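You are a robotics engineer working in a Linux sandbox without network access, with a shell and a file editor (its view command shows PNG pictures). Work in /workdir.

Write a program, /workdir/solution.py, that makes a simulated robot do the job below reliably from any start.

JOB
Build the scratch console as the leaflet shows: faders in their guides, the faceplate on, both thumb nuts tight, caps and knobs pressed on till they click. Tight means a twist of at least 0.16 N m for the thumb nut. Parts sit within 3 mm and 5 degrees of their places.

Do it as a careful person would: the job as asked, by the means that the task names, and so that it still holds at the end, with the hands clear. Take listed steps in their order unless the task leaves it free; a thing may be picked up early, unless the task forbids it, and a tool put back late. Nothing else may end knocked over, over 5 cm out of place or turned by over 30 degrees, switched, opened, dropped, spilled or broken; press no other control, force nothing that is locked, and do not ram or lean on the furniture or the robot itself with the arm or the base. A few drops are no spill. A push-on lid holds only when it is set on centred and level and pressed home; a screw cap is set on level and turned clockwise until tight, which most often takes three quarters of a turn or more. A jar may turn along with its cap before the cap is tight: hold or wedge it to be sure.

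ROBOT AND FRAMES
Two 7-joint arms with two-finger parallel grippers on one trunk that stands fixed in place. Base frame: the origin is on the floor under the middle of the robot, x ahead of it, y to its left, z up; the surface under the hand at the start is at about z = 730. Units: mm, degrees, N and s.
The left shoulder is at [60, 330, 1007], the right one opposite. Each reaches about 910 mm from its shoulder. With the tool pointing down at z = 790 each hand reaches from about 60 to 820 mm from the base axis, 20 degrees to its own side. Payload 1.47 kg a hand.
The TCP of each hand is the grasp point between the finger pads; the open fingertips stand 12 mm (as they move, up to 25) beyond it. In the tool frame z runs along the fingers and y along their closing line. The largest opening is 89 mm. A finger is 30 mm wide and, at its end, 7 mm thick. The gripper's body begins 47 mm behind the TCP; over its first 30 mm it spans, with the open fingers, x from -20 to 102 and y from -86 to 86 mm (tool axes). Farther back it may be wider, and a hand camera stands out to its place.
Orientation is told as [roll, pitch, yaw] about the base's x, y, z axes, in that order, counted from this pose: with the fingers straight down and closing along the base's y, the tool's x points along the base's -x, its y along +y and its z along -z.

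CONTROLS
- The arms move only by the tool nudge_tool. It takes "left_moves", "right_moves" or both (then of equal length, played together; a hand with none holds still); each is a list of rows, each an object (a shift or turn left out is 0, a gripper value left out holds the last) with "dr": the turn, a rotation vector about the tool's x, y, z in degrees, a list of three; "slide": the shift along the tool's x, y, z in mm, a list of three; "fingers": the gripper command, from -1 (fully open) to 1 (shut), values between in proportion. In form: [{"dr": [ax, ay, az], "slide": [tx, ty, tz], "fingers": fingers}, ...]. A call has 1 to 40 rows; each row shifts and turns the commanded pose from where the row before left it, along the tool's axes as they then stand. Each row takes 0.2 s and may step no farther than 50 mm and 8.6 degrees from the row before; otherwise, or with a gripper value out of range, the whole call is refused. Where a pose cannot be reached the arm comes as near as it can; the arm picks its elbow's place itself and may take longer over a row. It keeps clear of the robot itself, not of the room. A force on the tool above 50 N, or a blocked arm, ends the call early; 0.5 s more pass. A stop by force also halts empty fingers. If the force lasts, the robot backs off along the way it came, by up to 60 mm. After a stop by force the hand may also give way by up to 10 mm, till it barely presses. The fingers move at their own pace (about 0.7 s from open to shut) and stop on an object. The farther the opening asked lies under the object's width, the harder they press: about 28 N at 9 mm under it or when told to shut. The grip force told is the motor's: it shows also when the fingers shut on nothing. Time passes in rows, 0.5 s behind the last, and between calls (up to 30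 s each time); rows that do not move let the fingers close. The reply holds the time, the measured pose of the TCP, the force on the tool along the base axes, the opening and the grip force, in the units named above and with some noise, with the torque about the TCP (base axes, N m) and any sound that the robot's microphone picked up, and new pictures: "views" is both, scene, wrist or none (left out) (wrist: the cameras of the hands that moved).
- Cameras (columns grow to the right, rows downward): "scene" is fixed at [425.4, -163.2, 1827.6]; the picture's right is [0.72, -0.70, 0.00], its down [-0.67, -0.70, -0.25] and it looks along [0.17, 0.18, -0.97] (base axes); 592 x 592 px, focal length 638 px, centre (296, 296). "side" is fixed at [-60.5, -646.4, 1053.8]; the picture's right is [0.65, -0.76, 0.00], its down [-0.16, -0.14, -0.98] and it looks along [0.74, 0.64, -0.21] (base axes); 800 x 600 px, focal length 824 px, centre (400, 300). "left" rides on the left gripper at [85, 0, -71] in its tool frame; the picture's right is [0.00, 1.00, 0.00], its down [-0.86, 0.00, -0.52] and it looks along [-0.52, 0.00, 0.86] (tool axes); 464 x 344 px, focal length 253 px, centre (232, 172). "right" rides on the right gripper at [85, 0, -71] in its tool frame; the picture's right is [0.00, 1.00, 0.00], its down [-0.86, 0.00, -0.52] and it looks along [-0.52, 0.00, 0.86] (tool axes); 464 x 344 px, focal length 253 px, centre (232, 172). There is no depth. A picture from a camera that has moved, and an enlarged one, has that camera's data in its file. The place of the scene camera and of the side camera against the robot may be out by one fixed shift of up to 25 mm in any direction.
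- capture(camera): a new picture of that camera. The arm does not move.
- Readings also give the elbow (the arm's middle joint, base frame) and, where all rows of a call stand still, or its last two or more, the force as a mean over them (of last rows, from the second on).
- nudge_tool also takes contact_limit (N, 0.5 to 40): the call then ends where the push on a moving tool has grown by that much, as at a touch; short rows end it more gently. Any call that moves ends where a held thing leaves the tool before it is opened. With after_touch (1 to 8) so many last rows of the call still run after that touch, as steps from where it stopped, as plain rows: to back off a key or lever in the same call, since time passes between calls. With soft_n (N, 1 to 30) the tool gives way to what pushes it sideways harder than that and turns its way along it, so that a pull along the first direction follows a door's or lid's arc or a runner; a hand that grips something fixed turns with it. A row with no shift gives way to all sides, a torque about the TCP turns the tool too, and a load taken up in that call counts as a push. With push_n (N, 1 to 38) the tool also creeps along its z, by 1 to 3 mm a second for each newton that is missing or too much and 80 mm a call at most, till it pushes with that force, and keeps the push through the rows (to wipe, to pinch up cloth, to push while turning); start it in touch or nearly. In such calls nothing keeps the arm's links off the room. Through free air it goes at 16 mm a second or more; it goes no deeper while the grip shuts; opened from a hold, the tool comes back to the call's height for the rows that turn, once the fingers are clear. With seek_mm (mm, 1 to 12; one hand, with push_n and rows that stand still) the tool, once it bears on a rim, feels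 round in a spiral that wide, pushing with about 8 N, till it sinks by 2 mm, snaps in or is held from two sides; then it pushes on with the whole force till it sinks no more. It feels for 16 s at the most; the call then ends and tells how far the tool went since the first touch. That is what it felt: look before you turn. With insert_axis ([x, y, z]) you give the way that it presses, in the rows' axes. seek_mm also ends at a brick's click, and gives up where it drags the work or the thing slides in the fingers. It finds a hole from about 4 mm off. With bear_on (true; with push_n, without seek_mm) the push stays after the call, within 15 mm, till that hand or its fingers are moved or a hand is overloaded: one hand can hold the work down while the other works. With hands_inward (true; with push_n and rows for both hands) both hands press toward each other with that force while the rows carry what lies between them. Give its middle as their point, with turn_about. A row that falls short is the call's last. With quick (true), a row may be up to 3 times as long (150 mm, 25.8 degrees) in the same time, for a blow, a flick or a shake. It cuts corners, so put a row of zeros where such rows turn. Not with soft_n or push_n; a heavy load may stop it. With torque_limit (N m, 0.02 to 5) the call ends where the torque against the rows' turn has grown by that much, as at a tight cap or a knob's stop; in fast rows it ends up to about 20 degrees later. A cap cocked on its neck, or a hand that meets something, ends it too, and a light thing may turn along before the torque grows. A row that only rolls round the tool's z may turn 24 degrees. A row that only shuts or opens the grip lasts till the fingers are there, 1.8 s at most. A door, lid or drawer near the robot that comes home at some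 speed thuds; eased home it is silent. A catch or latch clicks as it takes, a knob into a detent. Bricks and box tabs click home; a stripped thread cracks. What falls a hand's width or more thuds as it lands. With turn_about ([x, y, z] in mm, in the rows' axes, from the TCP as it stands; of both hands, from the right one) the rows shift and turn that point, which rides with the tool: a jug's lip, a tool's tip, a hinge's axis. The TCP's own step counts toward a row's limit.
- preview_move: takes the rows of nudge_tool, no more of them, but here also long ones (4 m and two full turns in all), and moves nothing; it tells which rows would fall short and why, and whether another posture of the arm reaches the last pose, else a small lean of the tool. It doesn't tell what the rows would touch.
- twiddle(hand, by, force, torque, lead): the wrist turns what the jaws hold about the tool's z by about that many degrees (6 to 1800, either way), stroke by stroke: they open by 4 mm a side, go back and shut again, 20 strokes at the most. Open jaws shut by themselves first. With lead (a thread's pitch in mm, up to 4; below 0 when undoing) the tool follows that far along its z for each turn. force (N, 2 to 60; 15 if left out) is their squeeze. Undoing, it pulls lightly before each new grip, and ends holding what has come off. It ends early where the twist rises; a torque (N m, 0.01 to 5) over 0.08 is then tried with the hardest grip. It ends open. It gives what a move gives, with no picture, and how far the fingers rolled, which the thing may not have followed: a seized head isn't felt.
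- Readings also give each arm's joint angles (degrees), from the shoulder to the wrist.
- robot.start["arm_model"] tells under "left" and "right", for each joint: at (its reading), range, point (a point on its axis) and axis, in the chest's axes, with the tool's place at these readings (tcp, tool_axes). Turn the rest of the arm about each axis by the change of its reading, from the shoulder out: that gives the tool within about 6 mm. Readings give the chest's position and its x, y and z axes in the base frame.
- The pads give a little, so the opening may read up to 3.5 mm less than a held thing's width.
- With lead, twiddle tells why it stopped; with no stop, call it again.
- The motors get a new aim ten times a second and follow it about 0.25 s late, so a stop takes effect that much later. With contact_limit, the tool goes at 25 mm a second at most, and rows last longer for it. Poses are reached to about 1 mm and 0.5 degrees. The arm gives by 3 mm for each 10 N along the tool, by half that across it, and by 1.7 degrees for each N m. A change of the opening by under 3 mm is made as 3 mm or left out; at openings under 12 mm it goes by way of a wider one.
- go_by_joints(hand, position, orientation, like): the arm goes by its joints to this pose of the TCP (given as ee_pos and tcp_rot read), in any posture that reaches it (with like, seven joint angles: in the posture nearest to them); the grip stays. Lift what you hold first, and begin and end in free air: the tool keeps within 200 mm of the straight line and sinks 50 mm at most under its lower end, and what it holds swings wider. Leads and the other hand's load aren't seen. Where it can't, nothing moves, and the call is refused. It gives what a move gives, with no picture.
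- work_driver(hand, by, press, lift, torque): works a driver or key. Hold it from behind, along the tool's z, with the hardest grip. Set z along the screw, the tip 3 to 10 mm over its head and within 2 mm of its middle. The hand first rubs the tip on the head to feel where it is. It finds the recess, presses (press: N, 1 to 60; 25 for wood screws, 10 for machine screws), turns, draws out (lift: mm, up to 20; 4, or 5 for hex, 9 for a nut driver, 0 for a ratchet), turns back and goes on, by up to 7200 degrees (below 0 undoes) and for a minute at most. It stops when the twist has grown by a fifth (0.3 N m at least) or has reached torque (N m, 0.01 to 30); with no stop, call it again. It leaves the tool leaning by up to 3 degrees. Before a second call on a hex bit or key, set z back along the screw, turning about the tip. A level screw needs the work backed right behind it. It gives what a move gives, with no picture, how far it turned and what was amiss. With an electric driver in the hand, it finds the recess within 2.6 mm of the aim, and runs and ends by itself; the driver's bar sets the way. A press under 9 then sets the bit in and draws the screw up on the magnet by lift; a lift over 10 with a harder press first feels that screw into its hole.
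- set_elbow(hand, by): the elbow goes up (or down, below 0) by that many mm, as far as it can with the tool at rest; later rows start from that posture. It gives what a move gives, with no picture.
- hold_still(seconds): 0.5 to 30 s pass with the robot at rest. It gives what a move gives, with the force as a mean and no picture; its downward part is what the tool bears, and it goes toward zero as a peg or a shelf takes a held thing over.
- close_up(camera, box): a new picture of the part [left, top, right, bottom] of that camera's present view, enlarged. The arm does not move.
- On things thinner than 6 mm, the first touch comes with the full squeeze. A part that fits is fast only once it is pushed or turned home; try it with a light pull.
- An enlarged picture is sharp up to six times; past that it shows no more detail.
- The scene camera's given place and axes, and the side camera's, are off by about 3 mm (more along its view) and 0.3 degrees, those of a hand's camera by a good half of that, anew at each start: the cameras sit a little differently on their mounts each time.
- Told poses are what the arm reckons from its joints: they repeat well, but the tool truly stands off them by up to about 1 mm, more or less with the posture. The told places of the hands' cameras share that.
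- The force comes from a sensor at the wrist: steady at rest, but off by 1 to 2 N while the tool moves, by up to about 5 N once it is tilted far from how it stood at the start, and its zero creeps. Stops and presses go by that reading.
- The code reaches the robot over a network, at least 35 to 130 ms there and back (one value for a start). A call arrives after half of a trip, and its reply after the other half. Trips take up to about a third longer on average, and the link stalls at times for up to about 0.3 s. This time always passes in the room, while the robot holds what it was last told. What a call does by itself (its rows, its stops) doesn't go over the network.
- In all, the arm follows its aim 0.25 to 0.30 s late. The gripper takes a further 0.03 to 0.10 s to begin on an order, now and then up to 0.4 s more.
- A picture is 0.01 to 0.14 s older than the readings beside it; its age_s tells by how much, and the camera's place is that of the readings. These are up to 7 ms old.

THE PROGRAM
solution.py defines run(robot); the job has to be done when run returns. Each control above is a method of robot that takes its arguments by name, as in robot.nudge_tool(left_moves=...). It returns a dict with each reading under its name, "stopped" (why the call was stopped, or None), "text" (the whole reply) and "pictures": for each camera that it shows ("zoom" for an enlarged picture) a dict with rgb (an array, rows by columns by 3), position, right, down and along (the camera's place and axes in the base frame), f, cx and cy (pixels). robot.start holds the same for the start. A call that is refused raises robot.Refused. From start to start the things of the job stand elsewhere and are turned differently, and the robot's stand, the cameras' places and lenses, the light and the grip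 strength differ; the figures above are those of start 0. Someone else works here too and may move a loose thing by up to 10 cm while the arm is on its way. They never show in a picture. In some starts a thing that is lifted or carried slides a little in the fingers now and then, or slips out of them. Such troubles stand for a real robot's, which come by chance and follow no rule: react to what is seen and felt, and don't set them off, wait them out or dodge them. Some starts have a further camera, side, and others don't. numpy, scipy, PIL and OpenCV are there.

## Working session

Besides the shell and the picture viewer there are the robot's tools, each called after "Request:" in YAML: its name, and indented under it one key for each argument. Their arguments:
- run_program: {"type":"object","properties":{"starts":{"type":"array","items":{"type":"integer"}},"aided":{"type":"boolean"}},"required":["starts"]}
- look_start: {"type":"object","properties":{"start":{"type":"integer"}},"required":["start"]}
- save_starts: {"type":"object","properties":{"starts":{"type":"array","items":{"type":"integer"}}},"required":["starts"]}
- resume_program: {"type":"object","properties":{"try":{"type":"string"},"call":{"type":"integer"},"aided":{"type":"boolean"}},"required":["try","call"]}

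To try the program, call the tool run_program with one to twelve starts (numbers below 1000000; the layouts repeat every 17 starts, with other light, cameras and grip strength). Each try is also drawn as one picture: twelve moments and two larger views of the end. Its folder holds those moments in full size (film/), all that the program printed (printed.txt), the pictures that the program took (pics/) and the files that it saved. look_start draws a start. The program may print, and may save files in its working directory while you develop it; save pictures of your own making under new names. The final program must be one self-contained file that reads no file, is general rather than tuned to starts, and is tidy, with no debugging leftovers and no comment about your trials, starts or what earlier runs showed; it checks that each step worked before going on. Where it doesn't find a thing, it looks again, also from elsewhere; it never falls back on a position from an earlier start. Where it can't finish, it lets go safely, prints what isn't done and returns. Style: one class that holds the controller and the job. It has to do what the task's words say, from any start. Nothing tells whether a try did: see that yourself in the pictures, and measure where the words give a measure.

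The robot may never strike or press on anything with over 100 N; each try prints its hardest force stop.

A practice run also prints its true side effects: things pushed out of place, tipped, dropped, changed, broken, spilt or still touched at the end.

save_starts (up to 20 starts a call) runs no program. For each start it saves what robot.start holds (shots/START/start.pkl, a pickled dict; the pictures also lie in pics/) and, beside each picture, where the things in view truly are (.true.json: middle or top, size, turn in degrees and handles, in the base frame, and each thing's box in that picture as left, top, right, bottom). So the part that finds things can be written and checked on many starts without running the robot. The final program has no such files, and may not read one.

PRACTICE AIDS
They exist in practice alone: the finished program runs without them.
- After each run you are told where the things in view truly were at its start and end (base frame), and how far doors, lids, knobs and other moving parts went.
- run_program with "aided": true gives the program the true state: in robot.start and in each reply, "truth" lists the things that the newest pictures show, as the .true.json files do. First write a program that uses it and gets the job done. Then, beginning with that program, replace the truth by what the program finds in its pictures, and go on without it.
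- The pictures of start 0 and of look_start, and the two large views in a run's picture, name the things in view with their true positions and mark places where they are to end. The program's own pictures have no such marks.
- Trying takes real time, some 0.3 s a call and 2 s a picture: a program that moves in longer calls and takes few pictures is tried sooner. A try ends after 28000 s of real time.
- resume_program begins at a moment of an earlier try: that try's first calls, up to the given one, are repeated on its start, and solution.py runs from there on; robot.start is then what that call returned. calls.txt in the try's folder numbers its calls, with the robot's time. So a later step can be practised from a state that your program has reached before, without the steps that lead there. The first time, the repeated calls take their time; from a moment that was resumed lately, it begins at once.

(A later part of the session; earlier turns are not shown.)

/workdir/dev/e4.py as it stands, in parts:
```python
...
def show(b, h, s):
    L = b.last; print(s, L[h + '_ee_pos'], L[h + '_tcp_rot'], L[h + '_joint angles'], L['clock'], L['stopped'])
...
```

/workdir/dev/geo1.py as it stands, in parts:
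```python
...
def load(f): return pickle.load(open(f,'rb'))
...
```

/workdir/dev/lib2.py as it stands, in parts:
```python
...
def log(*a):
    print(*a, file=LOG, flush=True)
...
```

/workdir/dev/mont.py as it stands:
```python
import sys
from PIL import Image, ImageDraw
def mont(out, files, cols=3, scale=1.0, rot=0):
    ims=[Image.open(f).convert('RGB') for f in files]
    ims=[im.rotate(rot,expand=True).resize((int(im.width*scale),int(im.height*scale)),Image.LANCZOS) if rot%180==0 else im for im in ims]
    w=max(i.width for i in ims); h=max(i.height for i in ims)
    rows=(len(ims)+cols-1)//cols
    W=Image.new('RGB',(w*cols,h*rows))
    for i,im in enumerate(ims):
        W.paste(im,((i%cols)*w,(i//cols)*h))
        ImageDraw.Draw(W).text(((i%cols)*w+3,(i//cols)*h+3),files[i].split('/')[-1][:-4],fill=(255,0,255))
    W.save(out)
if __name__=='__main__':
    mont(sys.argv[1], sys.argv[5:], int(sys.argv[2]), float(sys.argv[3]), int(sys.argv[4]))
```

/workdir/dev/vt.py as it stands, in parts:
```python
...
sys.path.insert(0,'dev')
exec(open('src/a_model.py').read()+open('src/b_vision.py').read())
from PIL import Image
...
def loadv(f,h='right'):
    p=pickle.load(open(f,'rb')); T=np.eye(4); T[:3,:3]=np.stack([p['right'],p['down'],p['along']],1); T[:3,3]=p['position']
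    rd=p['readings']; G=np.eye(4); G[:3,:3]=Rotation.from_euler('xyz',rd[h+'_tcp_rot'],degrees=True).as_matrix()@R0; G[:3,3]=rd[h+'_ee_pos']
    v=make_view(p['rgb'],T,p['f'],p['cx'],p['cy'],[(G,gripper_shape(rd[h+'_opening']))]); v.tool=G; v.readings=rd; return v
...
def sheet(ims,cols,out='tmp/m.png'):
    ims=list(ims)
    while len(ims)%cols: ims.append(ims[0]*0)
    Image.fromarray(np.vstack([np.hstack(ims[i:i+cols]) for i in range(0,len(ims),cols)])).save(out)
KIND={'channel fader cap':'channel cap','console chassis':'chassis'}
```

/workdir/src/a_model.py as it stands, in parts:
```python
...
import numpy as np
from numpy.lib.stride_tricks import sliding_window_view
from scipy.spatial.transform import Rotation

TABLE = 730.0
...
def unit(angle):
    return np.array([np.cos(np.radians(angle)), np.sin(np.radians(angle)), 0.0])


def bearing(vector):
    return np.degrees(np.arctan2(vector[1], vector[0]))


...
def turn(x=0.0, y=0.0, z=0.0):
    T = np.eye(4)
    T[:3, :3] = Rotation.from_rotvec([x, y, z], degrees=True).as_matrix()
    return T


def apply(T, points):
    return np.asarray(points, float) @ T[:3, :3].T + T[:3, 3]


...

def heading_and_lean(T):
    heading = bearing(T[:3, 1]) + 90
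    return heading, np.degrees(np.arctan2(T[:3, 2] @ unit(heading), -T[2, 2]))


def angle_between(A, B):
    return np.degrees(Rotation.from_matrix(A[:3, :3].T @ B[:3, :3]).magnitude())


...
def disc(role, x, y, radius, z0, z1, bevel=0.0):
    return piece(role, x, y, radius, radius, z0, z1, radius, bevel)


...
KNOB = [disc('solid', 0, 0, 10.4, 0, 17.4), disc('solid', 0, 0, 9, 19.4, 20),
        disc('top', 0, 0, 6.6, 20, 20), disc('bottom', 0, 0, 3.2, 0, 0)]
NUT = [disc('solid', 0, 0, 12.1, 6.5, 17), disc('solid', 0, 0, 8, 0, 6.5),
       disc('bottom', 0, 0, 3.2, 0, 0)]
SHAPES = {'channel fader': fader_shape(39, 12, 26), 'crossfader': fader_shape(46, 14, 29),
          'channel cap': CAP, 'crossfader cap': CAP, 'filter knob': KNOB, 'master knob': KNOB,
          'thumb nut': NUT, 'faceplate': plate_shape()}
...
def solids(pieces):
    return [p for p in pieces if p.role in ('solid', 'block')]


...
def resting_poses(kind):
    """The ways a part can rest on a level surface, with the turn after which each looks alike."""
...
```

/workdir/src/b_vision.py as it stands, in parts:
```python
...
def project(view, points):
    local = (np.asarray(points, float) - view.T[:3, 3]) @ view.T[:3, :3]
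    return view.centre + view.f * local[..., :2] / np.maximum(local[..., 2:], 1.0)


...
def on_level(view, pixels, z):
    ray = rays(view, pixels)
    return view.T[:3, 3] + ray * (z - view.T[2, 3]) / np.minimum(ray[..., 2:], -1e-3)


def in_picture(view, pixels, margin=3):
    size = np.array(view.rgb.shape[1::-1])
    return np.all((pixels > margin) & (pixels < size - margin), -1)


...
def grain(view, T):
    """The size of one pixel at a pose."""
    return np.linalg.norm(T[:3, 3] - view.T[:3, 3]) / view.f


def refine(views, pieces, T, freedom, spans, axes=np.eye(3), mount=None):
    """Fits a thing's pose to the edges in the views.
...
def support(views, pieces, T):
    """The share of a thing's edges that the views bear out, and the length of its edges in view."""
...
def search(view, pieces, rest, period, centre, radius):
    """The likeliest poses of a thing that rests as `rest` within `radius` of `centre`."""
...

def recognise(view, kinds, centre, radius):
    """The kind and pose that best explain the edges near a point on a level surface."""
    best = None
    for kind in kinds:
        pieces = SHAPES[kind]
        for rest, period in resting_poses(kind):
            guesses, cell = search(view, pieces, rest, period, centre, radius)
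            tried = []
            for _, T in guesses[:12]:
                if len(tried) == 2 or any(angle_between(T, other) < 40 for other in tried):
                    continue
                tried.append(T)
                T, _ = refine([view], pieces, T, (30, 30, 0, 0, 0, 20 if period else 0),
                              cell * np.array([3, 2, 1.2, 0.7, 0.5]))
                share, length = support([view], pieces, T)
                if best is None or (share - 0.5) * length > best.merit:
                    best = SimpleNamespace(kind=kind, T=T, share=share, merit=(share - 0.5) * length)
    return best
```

```bash
cd /workdir && python3 - <<'E'
import pickle,numpy as np
s=pickle.load(open('shots/0/start.pkl','rb'))
print(s.keys())
import pprint
pprint.pprint(s['arm_model'],width=200,compact=True)
print({k:v for k,v in s.items() if k not in('arm_model','pictures','text')})
E
cat runs/011_start9/log.txt | cut -c1-220 | head -80
```

```text
dict_keys(['stopped', 'text', 'clock', 'left_ee_pos', 'left_tcp_rot', 'left_ft_force', 'left_torque', 'left_opening', 'left_finger_force', 'left_joint angles', 'left_elbow', 'right_ee_pos', 'right_tcp_rot', 'right_ft_force', 'right_torque', 'right_opening', 'right_finger_force', 'right_joint angles', 'right_elbow', 'chest position', 'chest axes', 'pictures', 'arm_model'])
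{'left': {'at': [51.39, -18.34, -13.71, 118.2, -4.32, 79.74, -140.7],
          'axis': [[0.0, 0.0, -1.0], [0.7814, 0.624, 0.0], [0.1964, -0.2459, -0.9492], [0.6188, 0.782, -0.0746], [-0.7631, 0.621, 0.179], [0.6311, 0.7757, -0.0005], [0.001, -0.0002, 1.0]],
          'point': [[60.0, 330.0, 0.0], [60.0, 330.0, 0.0], [2.5, 402.1, 278.1], [42.4, 372.0, 294.2], [318.2, 155.1, 308.9], [318.2, 155.1, 308.9], [377.0, 107.2, 211.8]],
          'range': [[-175.0, 175.0], [-116.0, 118.0], [-175.0, 175.0], [-3.0, 181.0], [-175.0, 175.0], [-95.0, 178.0], [-175.0, 175.0]],
          'slides': [False, False, False, False, False, False, False],
          'tcp': [376.9, 107.2, 62.0],
          'tool_axes': [[-1.0, -0.0029, 0.001], [-0.0029, 1.0, 0.0002], [-0.001, 0.0002, -1.0]]},
 'right': {'at': [75.98, -39.83, -42.87, 122.8, -25.86, 88.7, -138.85],
           'axis': [[0.0, 0.0, 1.0], [-0.9702, 0.2423, 0.0], [-0.1552, -0.6214, 0.768], [-0.5845, 0.6845, 0.4357], [0.7535, 0.6571, -0.0215], [-0.6572, 0.7537, -0.0003], [0.0012, 0.0006, -1.0]],
           'point': [[60.0, -330.0, 0.0], [60.0, -330.0, 0.0], [14.5, -512.1, 225.0], [56.3, -492.0, 249.7], [337.7, -291.5, 312.0], [337.7, -291.5, 312.0], [395.1, -241.5, 215.1]],
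           'range': [[-175.0, 175.0], [-116.0, 118.0], [-175.0, 175.0], [-3.0, 181.0], [-175.0, 175.0], [-95.0, 178.0], [-175.0, 175.0]],
           'slides': [False, False, False, False, False, False, False],
           'tcp': [395.3, -241.4, 65.3],
           'tool_axes': [[-1.0, 0.001, -0.0012], [0.001, 1.0, 0.0006], [0.0012, 0.0006, -1.0]]}}
{'stopped': None, 'clock': 0.0, 'left_ee_pos': [376.8, 107.4, 1068.9], 'left_tcp_rot': [0.0, 0.1, 0.2], 'left_ft_force': [0.0, 0.0, 0.0], 'left_torque': [0.0, 0.0, 0.0], 'left_opening': 88.8, 'left_finger_force': 0.1, 'left_joint angles': [51.4, -18.3, -13.7, 118.2, -4.3, 79.7, -140.7], 'left_elbow': [42.0, 372.1, 1300.9], 'right_ee_pos': [395.5, -241.1, 1072.3], 'right_tcp_rot': [0.0, -0.1, 0.0], 'right_ft_force': [0.0, 0.0, 0.0], 'right_torque': [0.0, 0.0, 0.0], 'right_opening': 88.8, 'right_finger_force': 0.1, 'right_joint angles': [76.0, -39.8, -42.9, 122.8, -25.9, 88.7, -138.9], 'right_elbow': [57.2, -492.2, 1257.0], 'chest position': [0.1, 0.2, 1006.9], 'chest axes': [[1.0, 0.0004, 0.0], [-0.0004, 1.0, 0.0], [0.0, 0.0, 1.0]]}
go p [519.8, -272.3, 899.9] r [-0.2, 0.1, -179.9] F [0.1, 0.2, -0.1] T [-0.05, 0.02, 0.0] o 33.9 0.1 t 187.6 
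   J [12.8, 3.4, -5.7, 124.7, 0.7, 51.9, 6.5]
go p [657.7, -49.5, 879.7] r [0.1, 0.1, -179.9] F [0.0, 0.0, 0.0] T [-0.01, 0.01, 0.0] o 33.9 0.1 t 190.2 
   J [25.1, 42.9, 0.2, 69.5, -0.2, 67.5, 25.2]
move [657.5 -49.5 832. ] p [657.8, -49.3, 832.0] r [0.1, 0.1, -179.9] F [-0.1, 0.1, -0.1] T [-0.02, -0.02, 0.01] o 33.9 0.1 t 192.0 
grip p [657.8, -49.7, 832.1] r [0.2, 0.0, -180.0] F [-0.4, -1.6, 0.3] T [-0.06, -0.01, -0.01] o 20.4 28.3 t 193.4 
push 12 p [657.6, -50.2, 832.0] r [-0.4, 0.5, -179.9] F [0.3, 0.1, 11.9] T [-0.07, -0.04, -0.01] o 20.4 28.0 t 196.4 
   >> ['heard: snap']
push 16 p [657.5, -50.0, 831.0] r [-0.2, 0.4, -179.8] F [0.9, 0.1, 14.6] T [0.06, -0.08, -0.02] o 20.4 28.2 t 199.4 
push 20 p [657.4, -50.1, 831.0] r [-0.3, 0.4, -179.7] F [-1.2, -0.2, 19.9] T [-0.01, 0.03, 0.01] o 20.4 27.9 t 202.4 
push 24 p [657.3, -50.1, 830.7] r [-0.3, 0.7, -179.7] F [-1.2, -0.1, 24.4] T [-0.05, 0.0, 0.02] o 20.4 27.7 t 205.4 
push 28 p [657.0, -50.1, 826.0] r [-0.3, 0.9, -179.8] F [-2.1, -1.1, 28.2] T [-0.12, 0.07, 0.01] o 20.4 27.5 t 208.4 
push 32 p [656.1, -50.0, 816.2] r [-0.2, 1.2, -179.7] F [0.1, -0.2, 31.5] T [-0.07, 0.06, -0.01] o 19.9 27.7 t 211.4 
   truth [([658.0, -50.0, 811.0], -105.0, 0)]
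open p [656.1, -50.0, 816.2] r [-0.2, 1.1, -179.7] F [0.1, -0.2, -0.2] T [0.0, 0.02, 0.0] o 33.9 0.1 t 213.2 
move [656.1 -50.  866.2] p [648.7, -55.0, 837.7] r [0.6, -0.8, -179.7] F [-0.1, 0.2, -0.1] T [-0.04, -0.01, 0.01] o 34.4 0.2 t 214.6 
move [658.  -97.5 866.4] p [650.4, -98.0, 854.1] r [0.7, -1.8, 179.9] F [-4.5, 1.0, -19.2] T [-0.05, 0.22, -0.03] o 20.4 27.9 t 216.0 
move [658.  -97.5 849.4] p [657.4, -96.8, 849.4] r [0.0, -0.5, -179.9] F [-4.9, 1.4, -18.5] T [-0.09, 0.32, -0.01] o 20.4 27.8 t 217.2 
push p [661.7, -97.7, 840.0] r [-0.2, 0.8, 179.8] F [-20.5, -6.1, 10.4] T [-0.19, 0.49, -0.1] o 20.4 27.7 t 222.8 
   truth [([663.0, -144.0, 812.0], -15.0, 0)]
   >> ['heard: pop']
move [661.7 -97.7 910. ] p [665.5, -96.8, 898.8] r [-0.5, 1.6, 179.9] F [0.0, 0.2, -0.4] T [-0.04, -0.01, 0.0] o 20.4 28.0 t 224.6 
go p [520.0, -271.7, 900.0] r [0.1, 0.1, -145.1] F [0.1, 0.1, -0.3] T [-0.02, 0.02, -0.01] o 20.4 28.2 t 228.7 
   J [6.3, 3.4, 1.0, 124.6, -0.1, 52.0, -27.6]
   >> ['heard: thud']
grip p [519.8, -272.2, 900.1] r [0.1, 0.0, -145.1] F [0.1, -0.1, -0.3] T [0.0, 0.02, 0.0] o 40.3 0.1 t 230.1 
move [ 504.7 -282.7  856.5] p [505.1, -283.0, 856.3] r [-0.4, 59.9, -145.2] F [-0.8, 1.0, 0.7] T [-0.15, 0.01, -0.16] o 40.3 0.1 t 232.7 
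[8.7, -1.3, -14.3, 152.6, 120.4, 40.8, -151.3]
move [ 504.7 -282.7  786.5] p [504.7, -282.7, 786.3] r [0.3, 60.1, -145.0] F [-0.7, 0.8, 0.9] T [-0.15, 0.04, -0.13] o 40.3 0.1 t 234.1 
down [ 504.7 -282.7  756.5] p [505.0, -282.4, 756.8] r [0.3, 60.1, -144.5] F [-0.6, 1.0, 0.9] T [-0.15, 0.03, -0.15] o 40.3 0.0 t 236.8 
[6.9, 20.6, -14.6, 148.7, 131.3, 55.7, -166.5]
grip p [505.0, -282.4, 756.9] r [0.3, 60.1, -144.5] F [-0.6, 0.9, 1.1] T [-0.16, 0.04, -0.14] o 22.1 27.8 t 238.5 
move [ 504.7 -282.7  816.5] p [504.6, -282.8, 816.2] r [-0.4, 60.0, -145.1] F [-0.7, 1.0, 0.6] T [-0.15, 0.0, -0.16] o 22.1 28.4 t 240.0 
   truth [([520.0, -272.0, 796.0], -54.0, 90)]
move [ 537.1 -259.9  819.7] p [537.2, -260.3, 820.0] r [-0.1, -30.0, -145.1] F [0.1, -0.2, -0.3] T [0.01, 0.03, -0.03] o 22.1 27.4 t 243.5 
   truth [([519.0, -273.0, 800.0], -55.0, 1)]
[30.5, 36.6, -21.4, 93.1, 0.5, 79.9, -25.2]
   >> ['stops so far: 1, the hardest at 50 N', 'stopped in row 3 (right hand): the force on the tool passed its limit at 50 N (the readings are from after the stop); the commanded pose is now the measured one']
move [ 537.1 -259.9  769.7] p [537.4, -260.0, 787.1] r [-0.2, -29.6, -145.1] F [-0.5, -0.7, 0.5] T [0.08, -0.08, -0.05] o 22.1 27.8 t 244.6 STOP
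   >> ['stops so far: 1, the hardest at 50 N', "stopped in row 3 (right hand): the force on the tool changed by as much as was asked; the commanded pose now lies on the row's line, as far along as the tool got"]
down [ 537.1 -259.9  755.7] p [538.3, -259.5, 786.3] r [-0.1, -29.5, -145.0] F [-0.6, -0.5, 1.5] T [0.15, -0.15, -0.02] o 22.1 27.8 t 245.9 STOP
   truth [([520.0, -272.0, 766.0], -55.0, 0)]
   >> ['stops so far: 1, the hardest at 50 N']
grip p [537.8, -259.9, 786.7] r [-0.2, -29.8, -145.0] F [0.8, 0.7, 1.4] T [0.12, -0.15, 0.0] o 40.3 0.0 t 247.5 
   truth [([450.0, -315.0, 736.0], -64.0, 90)]
   >> ['stops so far: 1, the hardest at 50 N']
move [ 537.1 -259.9  819.7] p [536.6, -259.9, 819.4] r [-0.2, -30.2, -145.0] F [-0.1, -0.1, -0.7] T [0.0, 0.03, -0.01] o 40.3 0.0 t 248.9 
   truth [([450.0, -315.0, 736.0], -64.0, 90)]
   >> ['stops so far: 1, the hardest at 50 N']
move [ 450.  -315.   810.1] p [450.4, -314.5, 810.0] r [0.1, -0.3, -144.7] F [0.1, 0.3, -0.6] T [-0.05, 0.02, 0.0] o 40.3 0.0 t 250.7 
   >> ['stops so far: 1, the hardest at 50 N']
move [ 450.  -315.   760.1] p [450.4, -315.0, 760.3] r [0.1, 0.3, -145.2] F [0.2, 0.1, -0.2] T [-0.02, 0.02, 0.0] o 40.3 0.1 t 252.5 
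   >> ['stops so far: 1, the hardest at 50 N']
grip p [450.4, -315.0, 760.4] r [0.1, 0.3, -145.2] F [0.1, 0.0, 0.0] T [-0.01, 0.0, -0.01] o 22.1 27.4 t 253.9 
   >> ['stops so far: 1, the hardest at 50 N']
move [ 450. -315.  865.] p [449.7, -315.5, 864.4] r [0.2, -0.2, -145.2] F [-0.1, 0.1, -0.4] T [-0.04, -0.02, 0.0] o 22.1 28.0 t 255.9 
   >> ['stops so far: 1, the hardest at 50 N']
move [ 572.  -104.5  865. ] p [571.4, -103.4, 866.1] r [-0.3, 0.0, -179.7] F [-0.2, -0.1, -0.1] T [0.0, -0.03, 0.0] o 22.1 28.0 t 258.2 
   >> ['stops so far: 1, the hardest at 50 N']
move [ 572.  -104.5  859.1] p [572.0, -105.0, 858.9] r [0.2, -0.1, 179.8] F [0.0, 0.1, -0.4] T [-0.02, -0.01, 0.0] o 22.1 27.7 t 259.4 
   >> ['stops so far: 1, the hardest at 50 N']
move [ 572.  -104.5  851.1] p [572.0, -104.6, 851.3] r [-0.3, 0.1, -179.7] F [0.0, -0.1, -0.3] T [-0.02, 0.01, 0.0] o 22.1 27.7 t 260.6 
   >> ['stops so far: 1, the hardest at 50 N']
down [ 572.  -104.5  829.1] p [571.7, -104.3, 828.5] r [0.2, 0.0, 179.8] F [0.2, 0.1, -0.1] T [-0.02, 0.03, 0.01] o 22.1 28.1 t 264.8 
   truth [([570.0, -104.0, 805.0], -90.0, 90)]
   >> ['the right tool went since the first touch: [-2.5, 4.5, -8.1]', 'stops so far: 1, the hardest at 50 N', 'stopped in row 10 (right hand): it sank and bears again, or is held from two sides; the commanded pose is no
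seek p [569.9, -99.3, 811.9] r [1.0, 0.2, 179.6] F [0.2, -0.2, 0.5] T [-0.03, 0.02, -0.01] o 22.1 28.1 t 275.1 STOP
   truth [([569.0, -99.0, 788.0], -90.0, 90)]
   >> ['stops so far: 1, the hardest at 50 N']
push 12 p [570.3, -97.8, 811.6] r [1.2, 0.4, 179.5] F [-5.2, -0.9, 11.9] T [-0.33, 0.1, -0.12] o 22.1 28.0 t 278.2 
   >> ['stops so far: 1, the hardest at 50 N']
push 16 p [570.4, -97.6, 811.5] r [1.3, 0.5, 179.4] F [-7.3, -0.8, 16.6] T [-0.43, 0.12, -0.17] o 22.1 27.4 t 281.2 
   >> ['stops so far: 1, the hardest at 50 N']
push 20 p [570.6, -97.4, 811.4] r [1.4, 0.5, 179.3] F [-8.7, -1.1, 19.6] T [-0.55, 0.15, -0.21] o 22.1 27.9 t 284.2 
   >> ['stops so far: 1, the hardest at 50 N']
push 24 p [570.9, -96.9, 811.1] r [1.6, 0.5, 179.2] F [-10.9, -2.2, 23.8] T [-0.64, 0.19, -0.27] o 22.1 27.6 t 287.2 
   >> ['stops so far: 1, the hardest at 50 N']
push 28 p [571.1, -96.6, 810.9] r [1.6, 0.6, 179.2] F [-12.3, -1.8, 28.1] T [-0.73, 0.23, -0.31] o 22.1 27.9 t 290.1 
   >> ['stops so far: 1, the hardest at 50 N']
push 32 p [571.3, -96.2, 810.7] r [1.7, 0.8, 179.1] F [-12.8, -2.7, 31.1] T [-0.84, 0.23, -0.32] o 22.1 28.3 t 293.1 
```

```bash
cd /workdir && cat > dev/lay.py <<'E'
import json,numpy as np,cv2,glob
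ims=[];L={}
for s in range(17):
    th=[]
    for f in glob.glob('shots/%d/pics/*.true.json'%s):
        d=json.load(open(f)); d=d if isinstance(d,list) else d.get('things',d)
        for t in d:
            if not any(t['name']==o['name'] and np.hypot(*(np.array(t['centre'][:2])-o['centre'][:2]))<5 for o in th): th.append(t)
    L[s]=th
    im=np.full((400,300,3),255,np.uint8); k=0.3
    px=lambda x,y:(int((600-y)*0.24),int((1100-x)*0.24*1.0))
    im=np.full((260,300,3),255,np.uint8)
    cv2.circle(im,px(60,-330),int(690*.24),(200,200,255),1);cv2.circle(im,px(60,330),int(690*.24),(200,255,200),1)
    for t in th:
        a=np.radians(t['yaw']);R=np.array([[np.cos(a),-np.sin(a)],[np.sin(a),np.cos(a)]]);sz=np.array(t['size'][:2])/2
        P=np.array([t['centre'][:2]+R@(sz*q) for q in((1,1),(1,-1),(-1,-1),(-1,1))])
        col={'thumb nut':(0,170,200),'crossfader cap':(0,0,255),'channel fader cap':(255,0,255),'master knob':(0,120,255)}.get(t['name'],(0,0,0))
        cv2.polylines(im,[np.array([px(*p) for p in P])],True,col,1)
    cv2.putText(im,'%d n=%d'%(s,len(th)),(3,255),0,0.5,(0,0,0));cv2.rectangle(im,(0,0),(299,259),(128,128,128))
    ims.append(im)
json.dump(L,open('dev/layouts.json','w'))
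while len(ims)%5: ims.append(ims[0]*0)
cv2.imwrite('tmp/m.png',np.vstack([np.hstack(ims[i:i+5]) for i in range(0,len(ims),5)]))
for s in (0,1,4):
  print([t for t in L[s] if 'leaf' in t['name'] or t['name'] not in ('channel fader','crossfader','faceplate','channel fader cap','crossfader cap','thumb nut','filter knob','master knob','console chassis')])
E
python3 dev/lay.py
```

```text
[]
[]
[]
```

View /workdir/tmp/m.png

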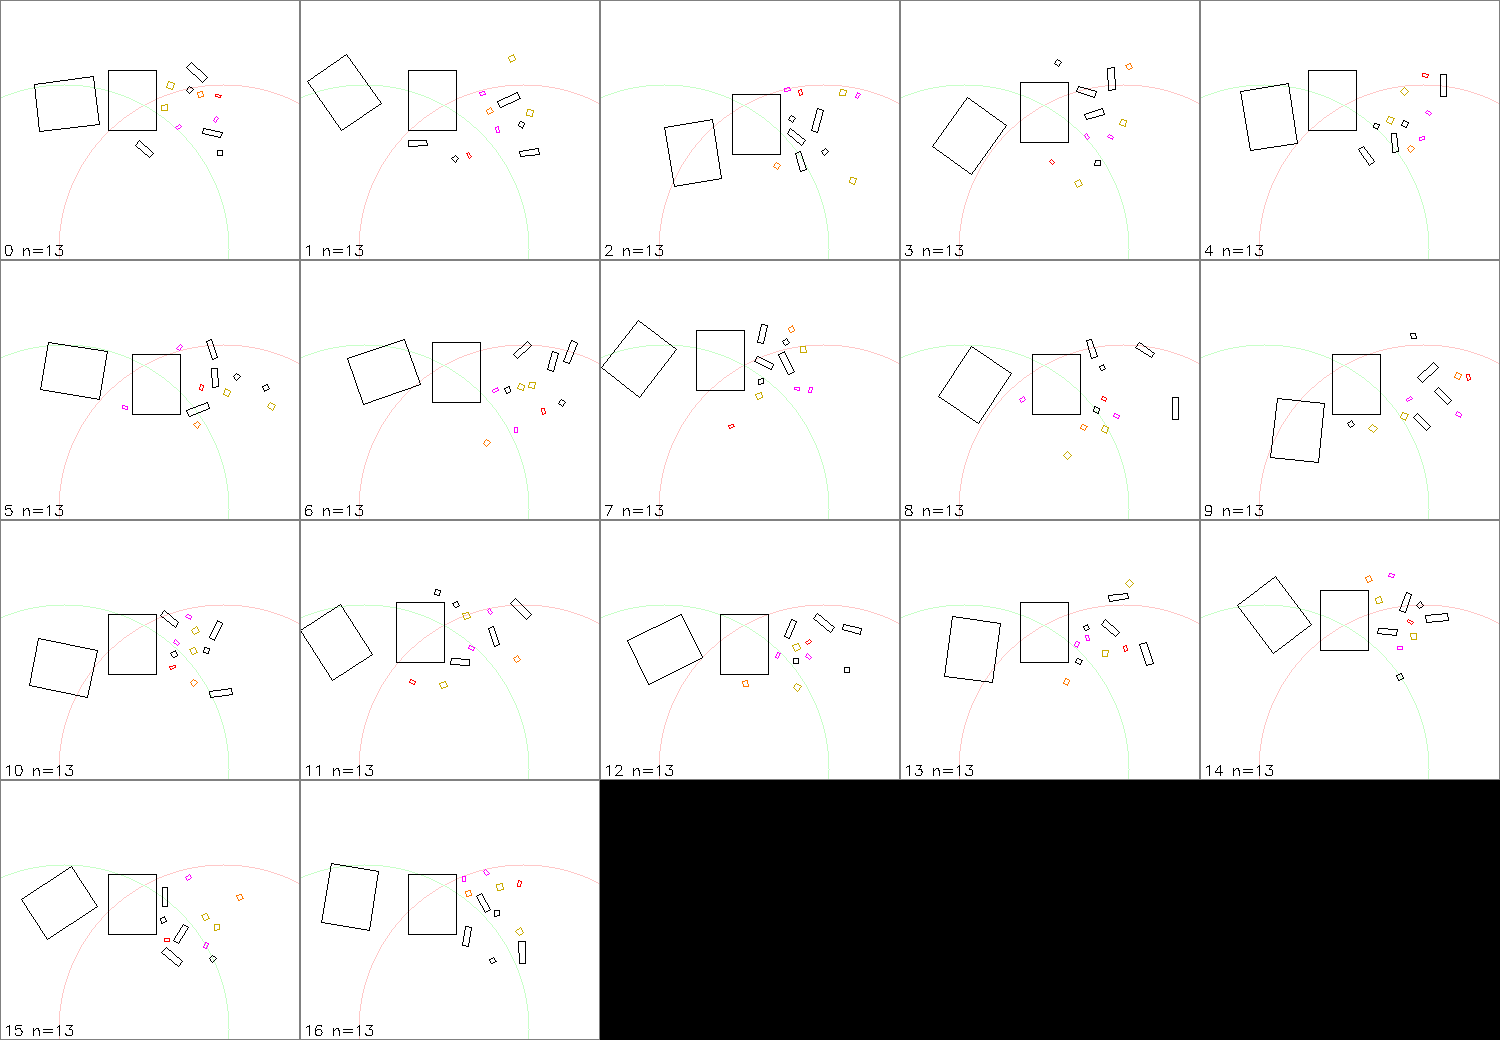

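```bash
cd /workdir && python3 dev/mont.py tmp/m.png 5 0.66 0 $(for s in 1 3 7 14 11; do for k in 0 1 2 3 4; do echo runs/006_start$s/s$k.png; done; done); cat dev/t4.py | head -40
```

```text
from vt import *
import collections
acc=collections.defaultdict(list); ims=[]
for s in (1,2,3,5,6,7,10,11,14,15):
    D='runs/006_start%d/'%s; tr=json.load(open(D+'truth.json'))
    for k in range(5):
        v=loadv(D+'s%d.pkl'%k,'left' if k==4 else 'right'); L=np.log(cv2.GaussianBlur(v.rgb,(0,0),.8)+8)
        a,b,l=L[...,0]-L[...,1],L[...,1]-L[...,2],L[...,1]
        m=(a>0.03)&(b>0.15)&(l>np.log(50)); w=[np.median(x[m]) for x in (a,b,l)]
        if k in(0,4): print(s,k,np.round(w,2),'sd',np.round([np.percentile(x[m],[2,98]) for x in (a,b,l)],2).ravel(),m.mean().round(2))
        if k==0 and s in (1,2,5,14): ims+=[v.rgb.astype(np.uint8)]+[np.dstack([np.clip(128+g*(x-x0),0,255).astype(np.uint8)]*3) for x,x0,g in zip((a,b,l),w,(600,300,100))]
sheet(ims,4)
```

View /workdir/tmp/m.png

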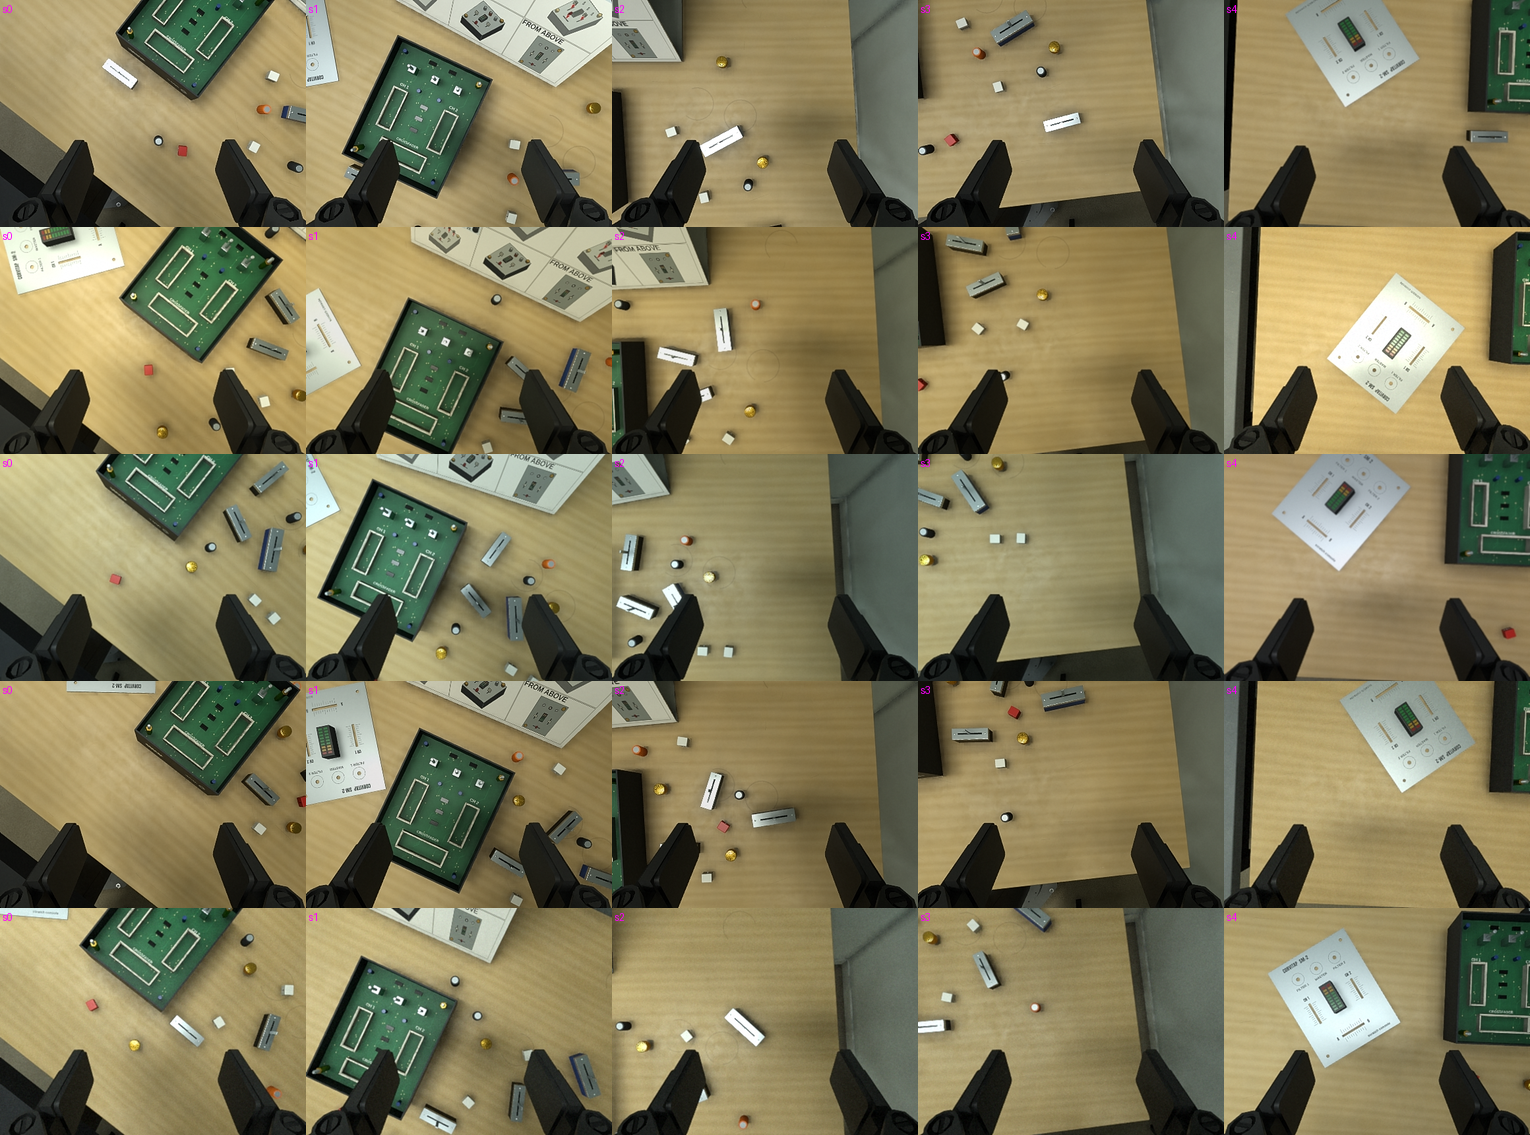

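```bash
cd /workdir && python3 - <<'E'
import re
a=open('src/a_model.py').read()
a=a.replace('''    T[:3, :3] = Rotation.from_rotvec([x, y, z], degrees=True).as_matrix()
    return T
''','''    T[:3, :3] = cv2.Rodrigues(np.radians([x, y, z], dtype=float))[0]
    return T


def turn_vector(T):
    return Rotation.from_matrix(T[:3, :3]).as_rotvec(degrees=True)
''')
a=a.replace('''def heading_and_lean(T):
    heading = bearing(T[:3, 1]) + 90
    return heading, np.degrees(np.arctan2(T[:3, 2] @ unit(heading), -T[2, 2]))


def angle_between(A, B):
    return np.degrees(Rotation.from_matrix(A[:3, :3].T @ B[:3, :3]).magnitude())
''','''def heading_of(tool):
    return bearing(tool[:3, 1]) + 90


def angle_between(A, B):
    return np.degrees(np.arccos(np.clip(((A[:3, :3] * B[:3, :3]).sum() - 1) / 2, -1, 1)))


def distance(A, B):
    return np.linalg.norm(A[:3, 3] - B[:3, 3])


def solve_arm(model, goal, joints):
    """The joint angles near `joints` that bring the tool to `goal` (chest frame), or None."""
    joints, free = np.array(joints, float), [0, 1, 3, 4, 5, 6]
    for _ in range(20):
        T, axes, points = np.eye(4), [], []
        for angle, axis, point in zip(joints - model['at'], model['axis'], model['point']):
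            axes.append(T[:3, :3] @ axis)
            points.append(apply(T, point))
            link = turn(*np.multiply(axis, angle))
            link[:3, 3] = point - link[:3, :3] @ point
            T = T @ link
        tcp, rest = apply(T, model['tcp']), goal[:3, :3] @ model['tool_axes'] @ T[:3, :3].T
        error = np.r_[goal[:3, 3] - tcp, 200 * cv2.Rodrigues(rest)[0].ravel()]
        if np.linalg.norm(error) < 2:
            return joints
        slopes = np.c_[np.cross(axes, tcp - np.array(points)), 200 * np.array(axes)][free]
        change = np.degrees(np.linalg.solve(slopes @ slopes.T + 25 * np.eye(6), slopes @ error))
        joints[free] += change * min(1, 30 / abs(change).max())
    return None
''')
a=a.replace('''       disc('bottom', 0, 0, 3.2, 0, 0)]
SHAPES''','''       disc('top', 0, 0, 10.8, 18, 18), disc('bottom', 0, 0, 3.2, 0, 0)]
SHAPES''')
a=a.replace("from numpy.lib.stride_tricks","from numpy.linalg import inv\nfrom numpy.lib.stride_tricks") if False else a.replace("from scipy.spatial","from numpy.linalg import inv\nfrom scipy.spatial")
open('src/a_model.py','w').write(a)

b=open('src/b_vision.py').read()
b=b.replace("return np.linalg.norm(T[:3, 3] - view.T[:3, 3]) / view.f","return distance(T, view.T) / view.f")
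i=b.index('def recognise(')
b=b[:i]+'''def fit_level(view, pieces, T, span, period=360):
    """Fits a thing that rests on a level surface; gives its pose and how well it is borne out."""
    spans = np.geomspace(span, max(0.5, 0.6 * grain(view, T)), 5)
    T, _ = refine([view], pieces, T, (30, 30, 0.3, 0, 0, 20 if period else 0), spans)
    share, length = support([view], pieces, T)
    return SimpleNamespace(T=T, share=share, merit=(share - 0.5) * length)


def locate(view, pieces, rests, centre, radius):
    """Fits of a thing that rests within `radius` of `centre` on a level surface, best first."""
    fits = []
    for rest, period in rests:
        guesses, cell = search(view, pieces, rest, period, centre, radius)
        tried = []
        for _, T in guesses[:12]:
            if len(tried) < 2 and all(angle_between(T, other) > 40 for other in tried):
                tried.append(T)
                fits.append(fit_level(view, pieces, T, 3 * cell, period))
    return sorted(fits, key=lambda fit: -fit.merit)


def polygon_mask(view, points):
    mask = np.zeros(view.rgb.shape[:2], np.uint8)
    pixels = np.clip(project(view, points) - 0.5, -20000, 20000).round().astype(np.int32)
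    return cv2.fillConvexPoly(mask, cv2.convexHull(pixels), 1) > 0


def silhouette(view, things, swell=0.0):
    """The pixels that the things cover."""
    mask = np.zeros(view.rgb.shape[:2], bool)
    for T, pieces in things:
        for p in solids(pieces):
            core, rim = p.half[:2] - p.corner, p.corner + swell
            ring = np.array([np.sign(u) * core + rim * u for u in
                             (unit(angle)[:2] for angle in np.arange(15, 360, 30))])
            points = apply(T, np.concatenate([np.c_[ring, np.full(12, side * (p.half[2] + swell))]
                                              for side in (-1, 1)]) + p.centre)
            if ((points - view.T[:3, 3]) @ view.T[:3, 2]).min() > 5:
                mask |= polygon_mask(view, points)
    return mask


def tones(view):
    """The redness, yellowness and brightness of each pixel, on a log scale."""
    red, green, blue = np.log(cv2.GaussianBlur(view.rgb, (0, 0), 0.8) + 8).transpose(2, 0, 1)
    return np.dstack([red - green, green - blue, green])


def wood_tone(view):
    tone = tones(view)
    return np.median(tone[np.all(tone > (0.0, 0.15, np.log(50)), -1)], axis=0)


def is_wood(tone):
    """Which pixels show the table; here and below, tones are counted from that of its wood."""
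    return (abs(tone[..., 0]) < 0.06) & (abs(tone[..., 1]) < 0.14) & (tone[..., 2] > -1.0)


def kinds_by_colour(tone):
    """The kinds of part that pixels of these tones could show."""
    red, yellow = tone[:, 0] + 0.11, tone[:, 1] + 0.37
    hue = np.degrees(np.arctan2(yellow, red))[np.hypot(red, yellow) > 0.6]
    counts = np.histogram(hue, (-25, 25, 62, 100))[0]
    if counts.max() > 0.12 * len(tone):
        return [('crossfader cap', 'master knob', 'thumb nut')[counts.argmax()]]
    dark = np.mean(tone[:, 2] < -0.9) > 0.25
    return ['filter knob' if dark else 'channel cap', 'channel fader', 'crossfader', 'faceplate']


def recognise(view, wood, kinds, centre, radius):
    """The part of one of these kinds that best explains the edges and colours near a point."""
    tone, screened = tones(view) - wood, silhouette(view, view.screens, 1.0)
    found = []
    for kind in kinds:
        for fit in locate(view, SHAPES[kind], RESTS[kind], centre, radius):
            shown = tone[silhouette(view, [(fit.T, SHAPES[kind])]) & ~screened]
            if (fit.share > 0.55 and len(shown) > 20 and is_wood(shown).mean() < 0.5
                    and kind in kinds_by_colour(shown)):
                found.append(SimpleNamespace(kind=kind, **vars(fit)))
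    return max(found, key=lambda fit: fit.merit, default=None)


def patches(view, mask):
    """The patches of a mask as they lie on the table: middle, area, radius, and whether whole."""
    mask = cv2.morphologyEx(mask.astype(np.uint8), cv2.MORPH_OPEN, np.ones((3, 3), np.uint8))
    for contour in cv2.findContours(mask, cv2.RETR_EXTERNAL, cv2.CHAIN_APPROX_NONE)[0]:
        pixels = contour[:, 0] + 0.5
        points = on_level(view, pixels, TABLE + 12)[:, :2].astype(np.float32)
        centre, radius = cv2.minEnclosingCircle(points)
        yield SimpleNamespace(centre=np.r_[centre, TABLE], area=cv2.contourArea(points),
                              radius=radius, whole=in_picture(view, pixels).all())
'''
open('src/b_vision.py','w').write(b)
a=open('src/a_model.py').read()
a+='''

RESTS = {kind: resting_poses(kind) for kind in SHAPES}
'''
open('src/a_model.py','w').write(a)
E
cat > dev/t5.py <<'E'
from vt import *
ims=[]
for s in sys.argv[1:]:
    D='runs/006_start%s/'%s; tr=json.load(open(D+'truth.json'))
    v0=loadv(D+'s0.pkl'); w=wood_tone(v0)
    for k in range(4):
        v=loadv(D+'s%d.pkl'%k); m=is_wood(tones(v)-w); g=silhouette(v,v.screens,2)
        im=v.rgb.astype(np.uint8).copy(); im[m]=im[m]//3+(0,0,160); im[g]=im[g]//2+(100,0,0); ims.append(im)
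    out=[]
    for k,t in enumerate(tr):
        kind=KIND.get(t['name'],t['name']); c=np.r_[t['centre'][:2],730.]
        if kind not in SHAPES or kind in('chassis','faceplate'): continue
        v=loadv(D+'z%d.pkl'%k); t0=time.time()
        b=recognise(v,w,list(SHAPES)[:7],c+np.random.uniform(-6,6,3)*[1,1,0],12)
        if b is None: out.append('%s NONE'%kind); continue
        m=apply(b.T,SHAPES[b.kind][0].centre)
        ok=b.kind==kind and np.hypot(*(m-c)[:2])<5 and abs(b.T[2,2]-(0 if 'cap' in kind else 1))<0.1
        out.append('%.2f'%b.share if ok else '[%s->%s %s up %.1f %.2f]'%(kind,b.kind,(m-c)[:2],b.T[2,2],b.share))
    print(s,out,'%.1fs'%(time.time()-t0))
sheet([cv2.resize(i,None,fx=.7,fy=.7,interpolation=cv2.INTER_AREA) for i in ims[:20]],4)
p=pickle.load(open(D+'z1.pkl','rb'));q=pickle.load(open(D+'i1.pkl','rb'));print(p['along'],q['along'],p['f'],p['cx'],p['rgb'].shape)
E
python3 dev/t5.py 1 3 7 14 11 2 5 6 10 15
```

```text
1 ['0.86', '0.92', '0.87', '1.00', '1.00', '0.99', '0.92', '0.90', '0.94', '0.95', '[filter knob->channel cap [3.27 0.03] up -0.0 0.62]'] 2.6s
3 ['0.98', '0.98', '0.97', '0.99', '0.99', '1.00', '0.94', '0.90', '[filter knob->channel cap [-0.86  1.11] up -0.0 0.63]', '0.97', '0.96'] 2.5s
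7 ['0.97', '0.98', '0.96', '1.00', '1.00', '1.00', '0.91', '0.90', '[filter knob->channel cap [0.4  0.36] up 0.0 0.68]', '0.95', '[filter knob->channel cap [-0.57  0.96] up 0.0 0.58]'] 2.4s
14 ['0.98', '0.99', '0.99', '1.00', '1.00', '1.00', '0.81', '0.79', '0.97', '0.99', '[filter knob->channel cap [-1.4  1.6] up 0.0 0.66]'] 2.3s
11 ['0.99', '0.98', '0.97', '1.00', '1.00', '1.00', '0.89', '0.86', '[filter knob->channel cap [ 1.94 -2.83] up 0.0 0.62]', '0.98', '[filter knob->channel cap [ 2.16 -2.79] up -0.0 0.69]'] 2.3s
2 ['0.80', '0.82', '0.82', '0.99', '0.99', '0.96', '0.87', '0.91', '[filter knob->channel cap [-2.05  2.32] up 0.0 0.60]', '0.93', '[filter knob->channel cap [-0.97  2.65] up 0.0 0.59]'] 2.3s
5 ['0.92', '0.96', '0.98', '0.96', '1.00', '0.97', '0.87', '0.90', '0.93', '0.95', '0.93'] 2.4s
6 ['0.98', '0.99', '0.98', '1.00', '1.00', '1.00', '0.78', '0.79', '[filter knob->channel cap [-1.42 -3.1 ] up -0.0 0.61]', '0.99', '0.99'] 2.8s
10 ['0.90', '0.91', '0.73', '0.98', '0.98', '0.99', '0.91', '0.92', '[filter knob->channel cap [-0.5   1.44] up 0.0 0.61]', '0.95', '[filter knob->channel cap [-0.74  1.55] up 0.0 0.61]'] 2.8s
15 ['0.95', '0.97', '0.97', '1.00', '1.00', '1.00', '0.91', '0.89', '0.99', '0.97', '0.97'] 2.8s
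[ 0. -0. -1.] [ 0. -0. -1.] 708.3 236.3 (344, 464, 3)
```

View /workdir/tmp/m.png

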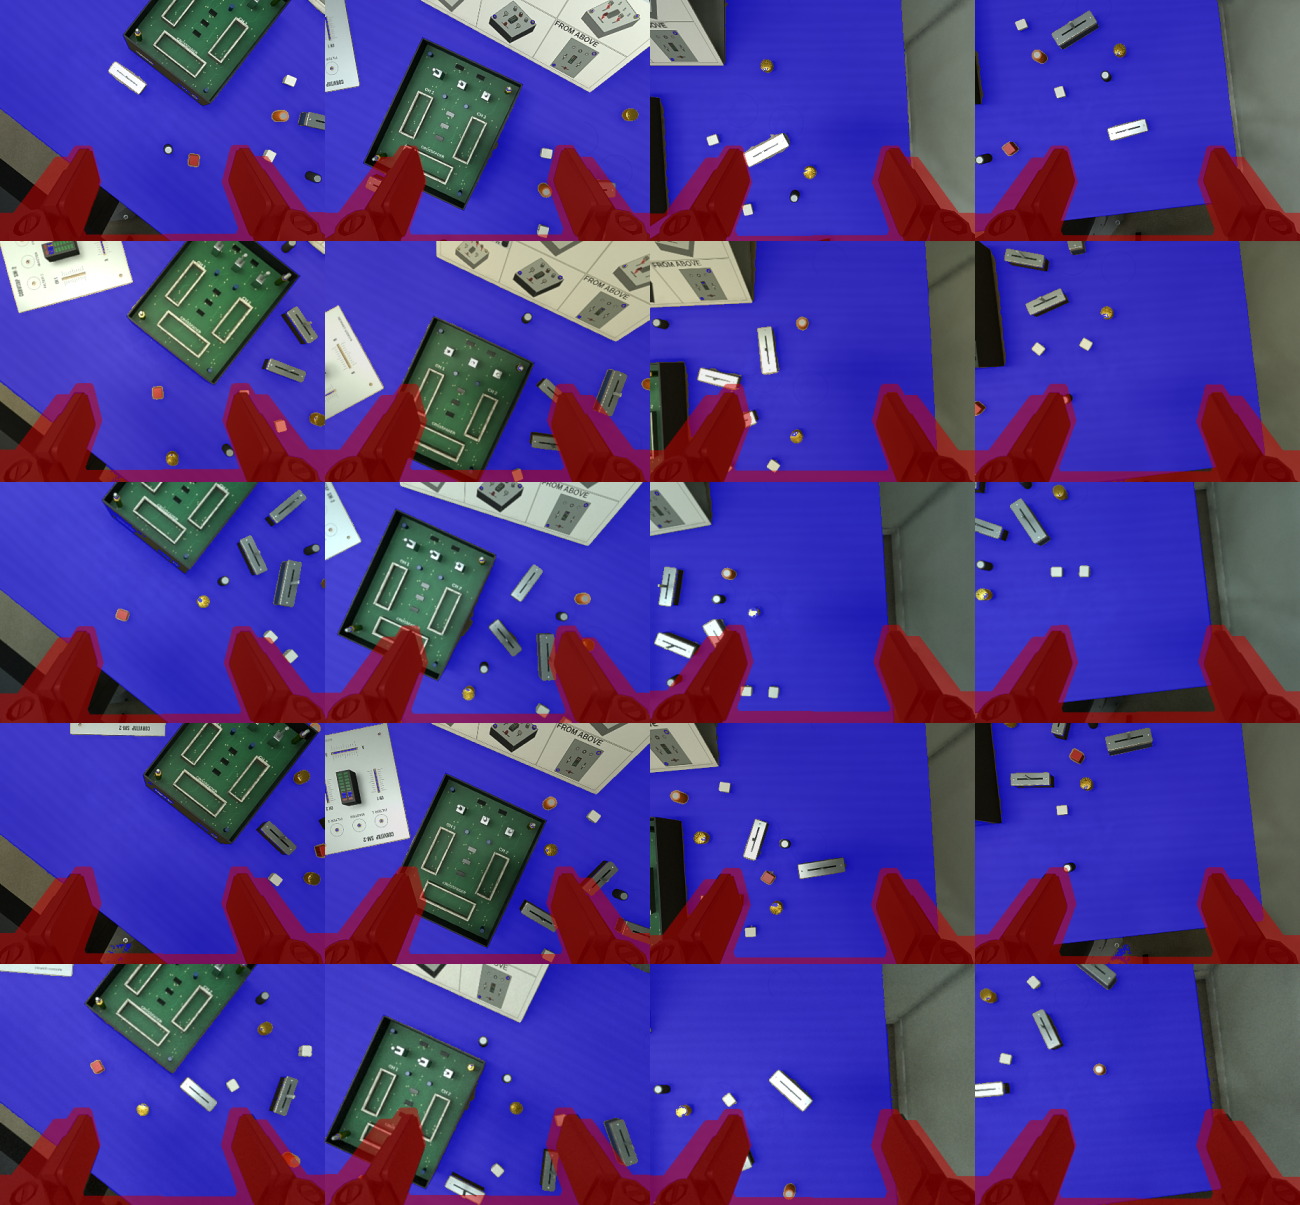

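```bash
cd /workdir && cat > dev/t6.py <<'E'
from vt import *
import collections
acc=collections.defaultdict(list)
for s in (1,2,3,5,6,7,10,11,14,15):
    D='runs/006_start%d/'%s; tr=json.load(open(D+'truth.json'))
    w=wood_tone(loadv(D+'s0.pkl'))
    for k,t in enumerate(tr):
        kind=KIND.get(t['name'],t['name']); c=np.r_[t['centre'][:2],730.]
        if kind not in SHAPES or kind in('chassis','faceplate'): continue
        v=loadv(D+'z%d.pkl'%k)
        b=locate(v,SHAPES[kind],[RESTS[kind][2 if 'cap' in kind else 0]],c,8)[0]
        x=(tones(v)-w)[silhouette(v,[(b.T,SHAPES[kind])])]
        r,y=x[:,0]+.11,x[:,1]+.37; hue=np.degrees(np.arctan2(y,r))[np.hypot(r,y)>.6]
        acc[kind].append(np.r_[np.histogram(hue,(-25,25,62,100))[0]/len(x),np.percentile(x[:,2],[10,30,50,90]),is_wood(x).mean()])
for k,v in acc.items():
    print(k); print('  min',np.min(v,0)); print('  max',np.max(v,0))
E
python3 dev/t6.py;  python3 dev/mont.py tmp/m.png 6 0.5 0 $(for s in 1 7 2 14; do for k in 7 8 9 10 11 4; do echo runs/006_start$s/z$k.png; done; done)
```

```text
channel fader
  min [ 0.    0.    0.   -0.92 -0.19  0.    0.26  0.  ]
  max [0.   0.   0.   0.04 0.42 0.52 0.61 0.01]
crossfader
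  min [ 0.    0.    0.   -0.79 -0.32 -0.18  0.04  0.  ]
  max [ 0.    0.    0.   -0.09  0.22  0.39  0.58  0.01]
channel cap
  min [ 0.    0.    0.   -0.18  0.02  0.06  0.13  0.01]
  max [0.   0.   0.   0.15 0.34 0.36 0.39 0.03]
crossfader cap
  min [ 0.23  0.01  0.   -1.41 -0.66 -0.6  -0.52  0.  ]
  max [ 0.91  0.02  0.   -1.08 -0.32 -0.26 -0.21  0.01]
thumb nut
  min [ 0.    0.    0.46 -0.96 -0.66 -0.47  0.05  0.  ]
  max [ 0.    0.    1.   -0.49  0.05  0.39  0.54  0.04]
filter knob
  min [ 0.    0.    0.   -1.58 -1.09 -1.    0.07  0.01]
  max [ 0.    0.    0.   -1.17 -0.65 -0.57  0.51  0.04]
master knob
  min [ 0.    0.51  0.   -0.85 -0.56 -0.44  0.14  0.  ]
  max [ 0.    0.54  0.01 -0.59 -0.21 -0.16  0.49  0.01]
```

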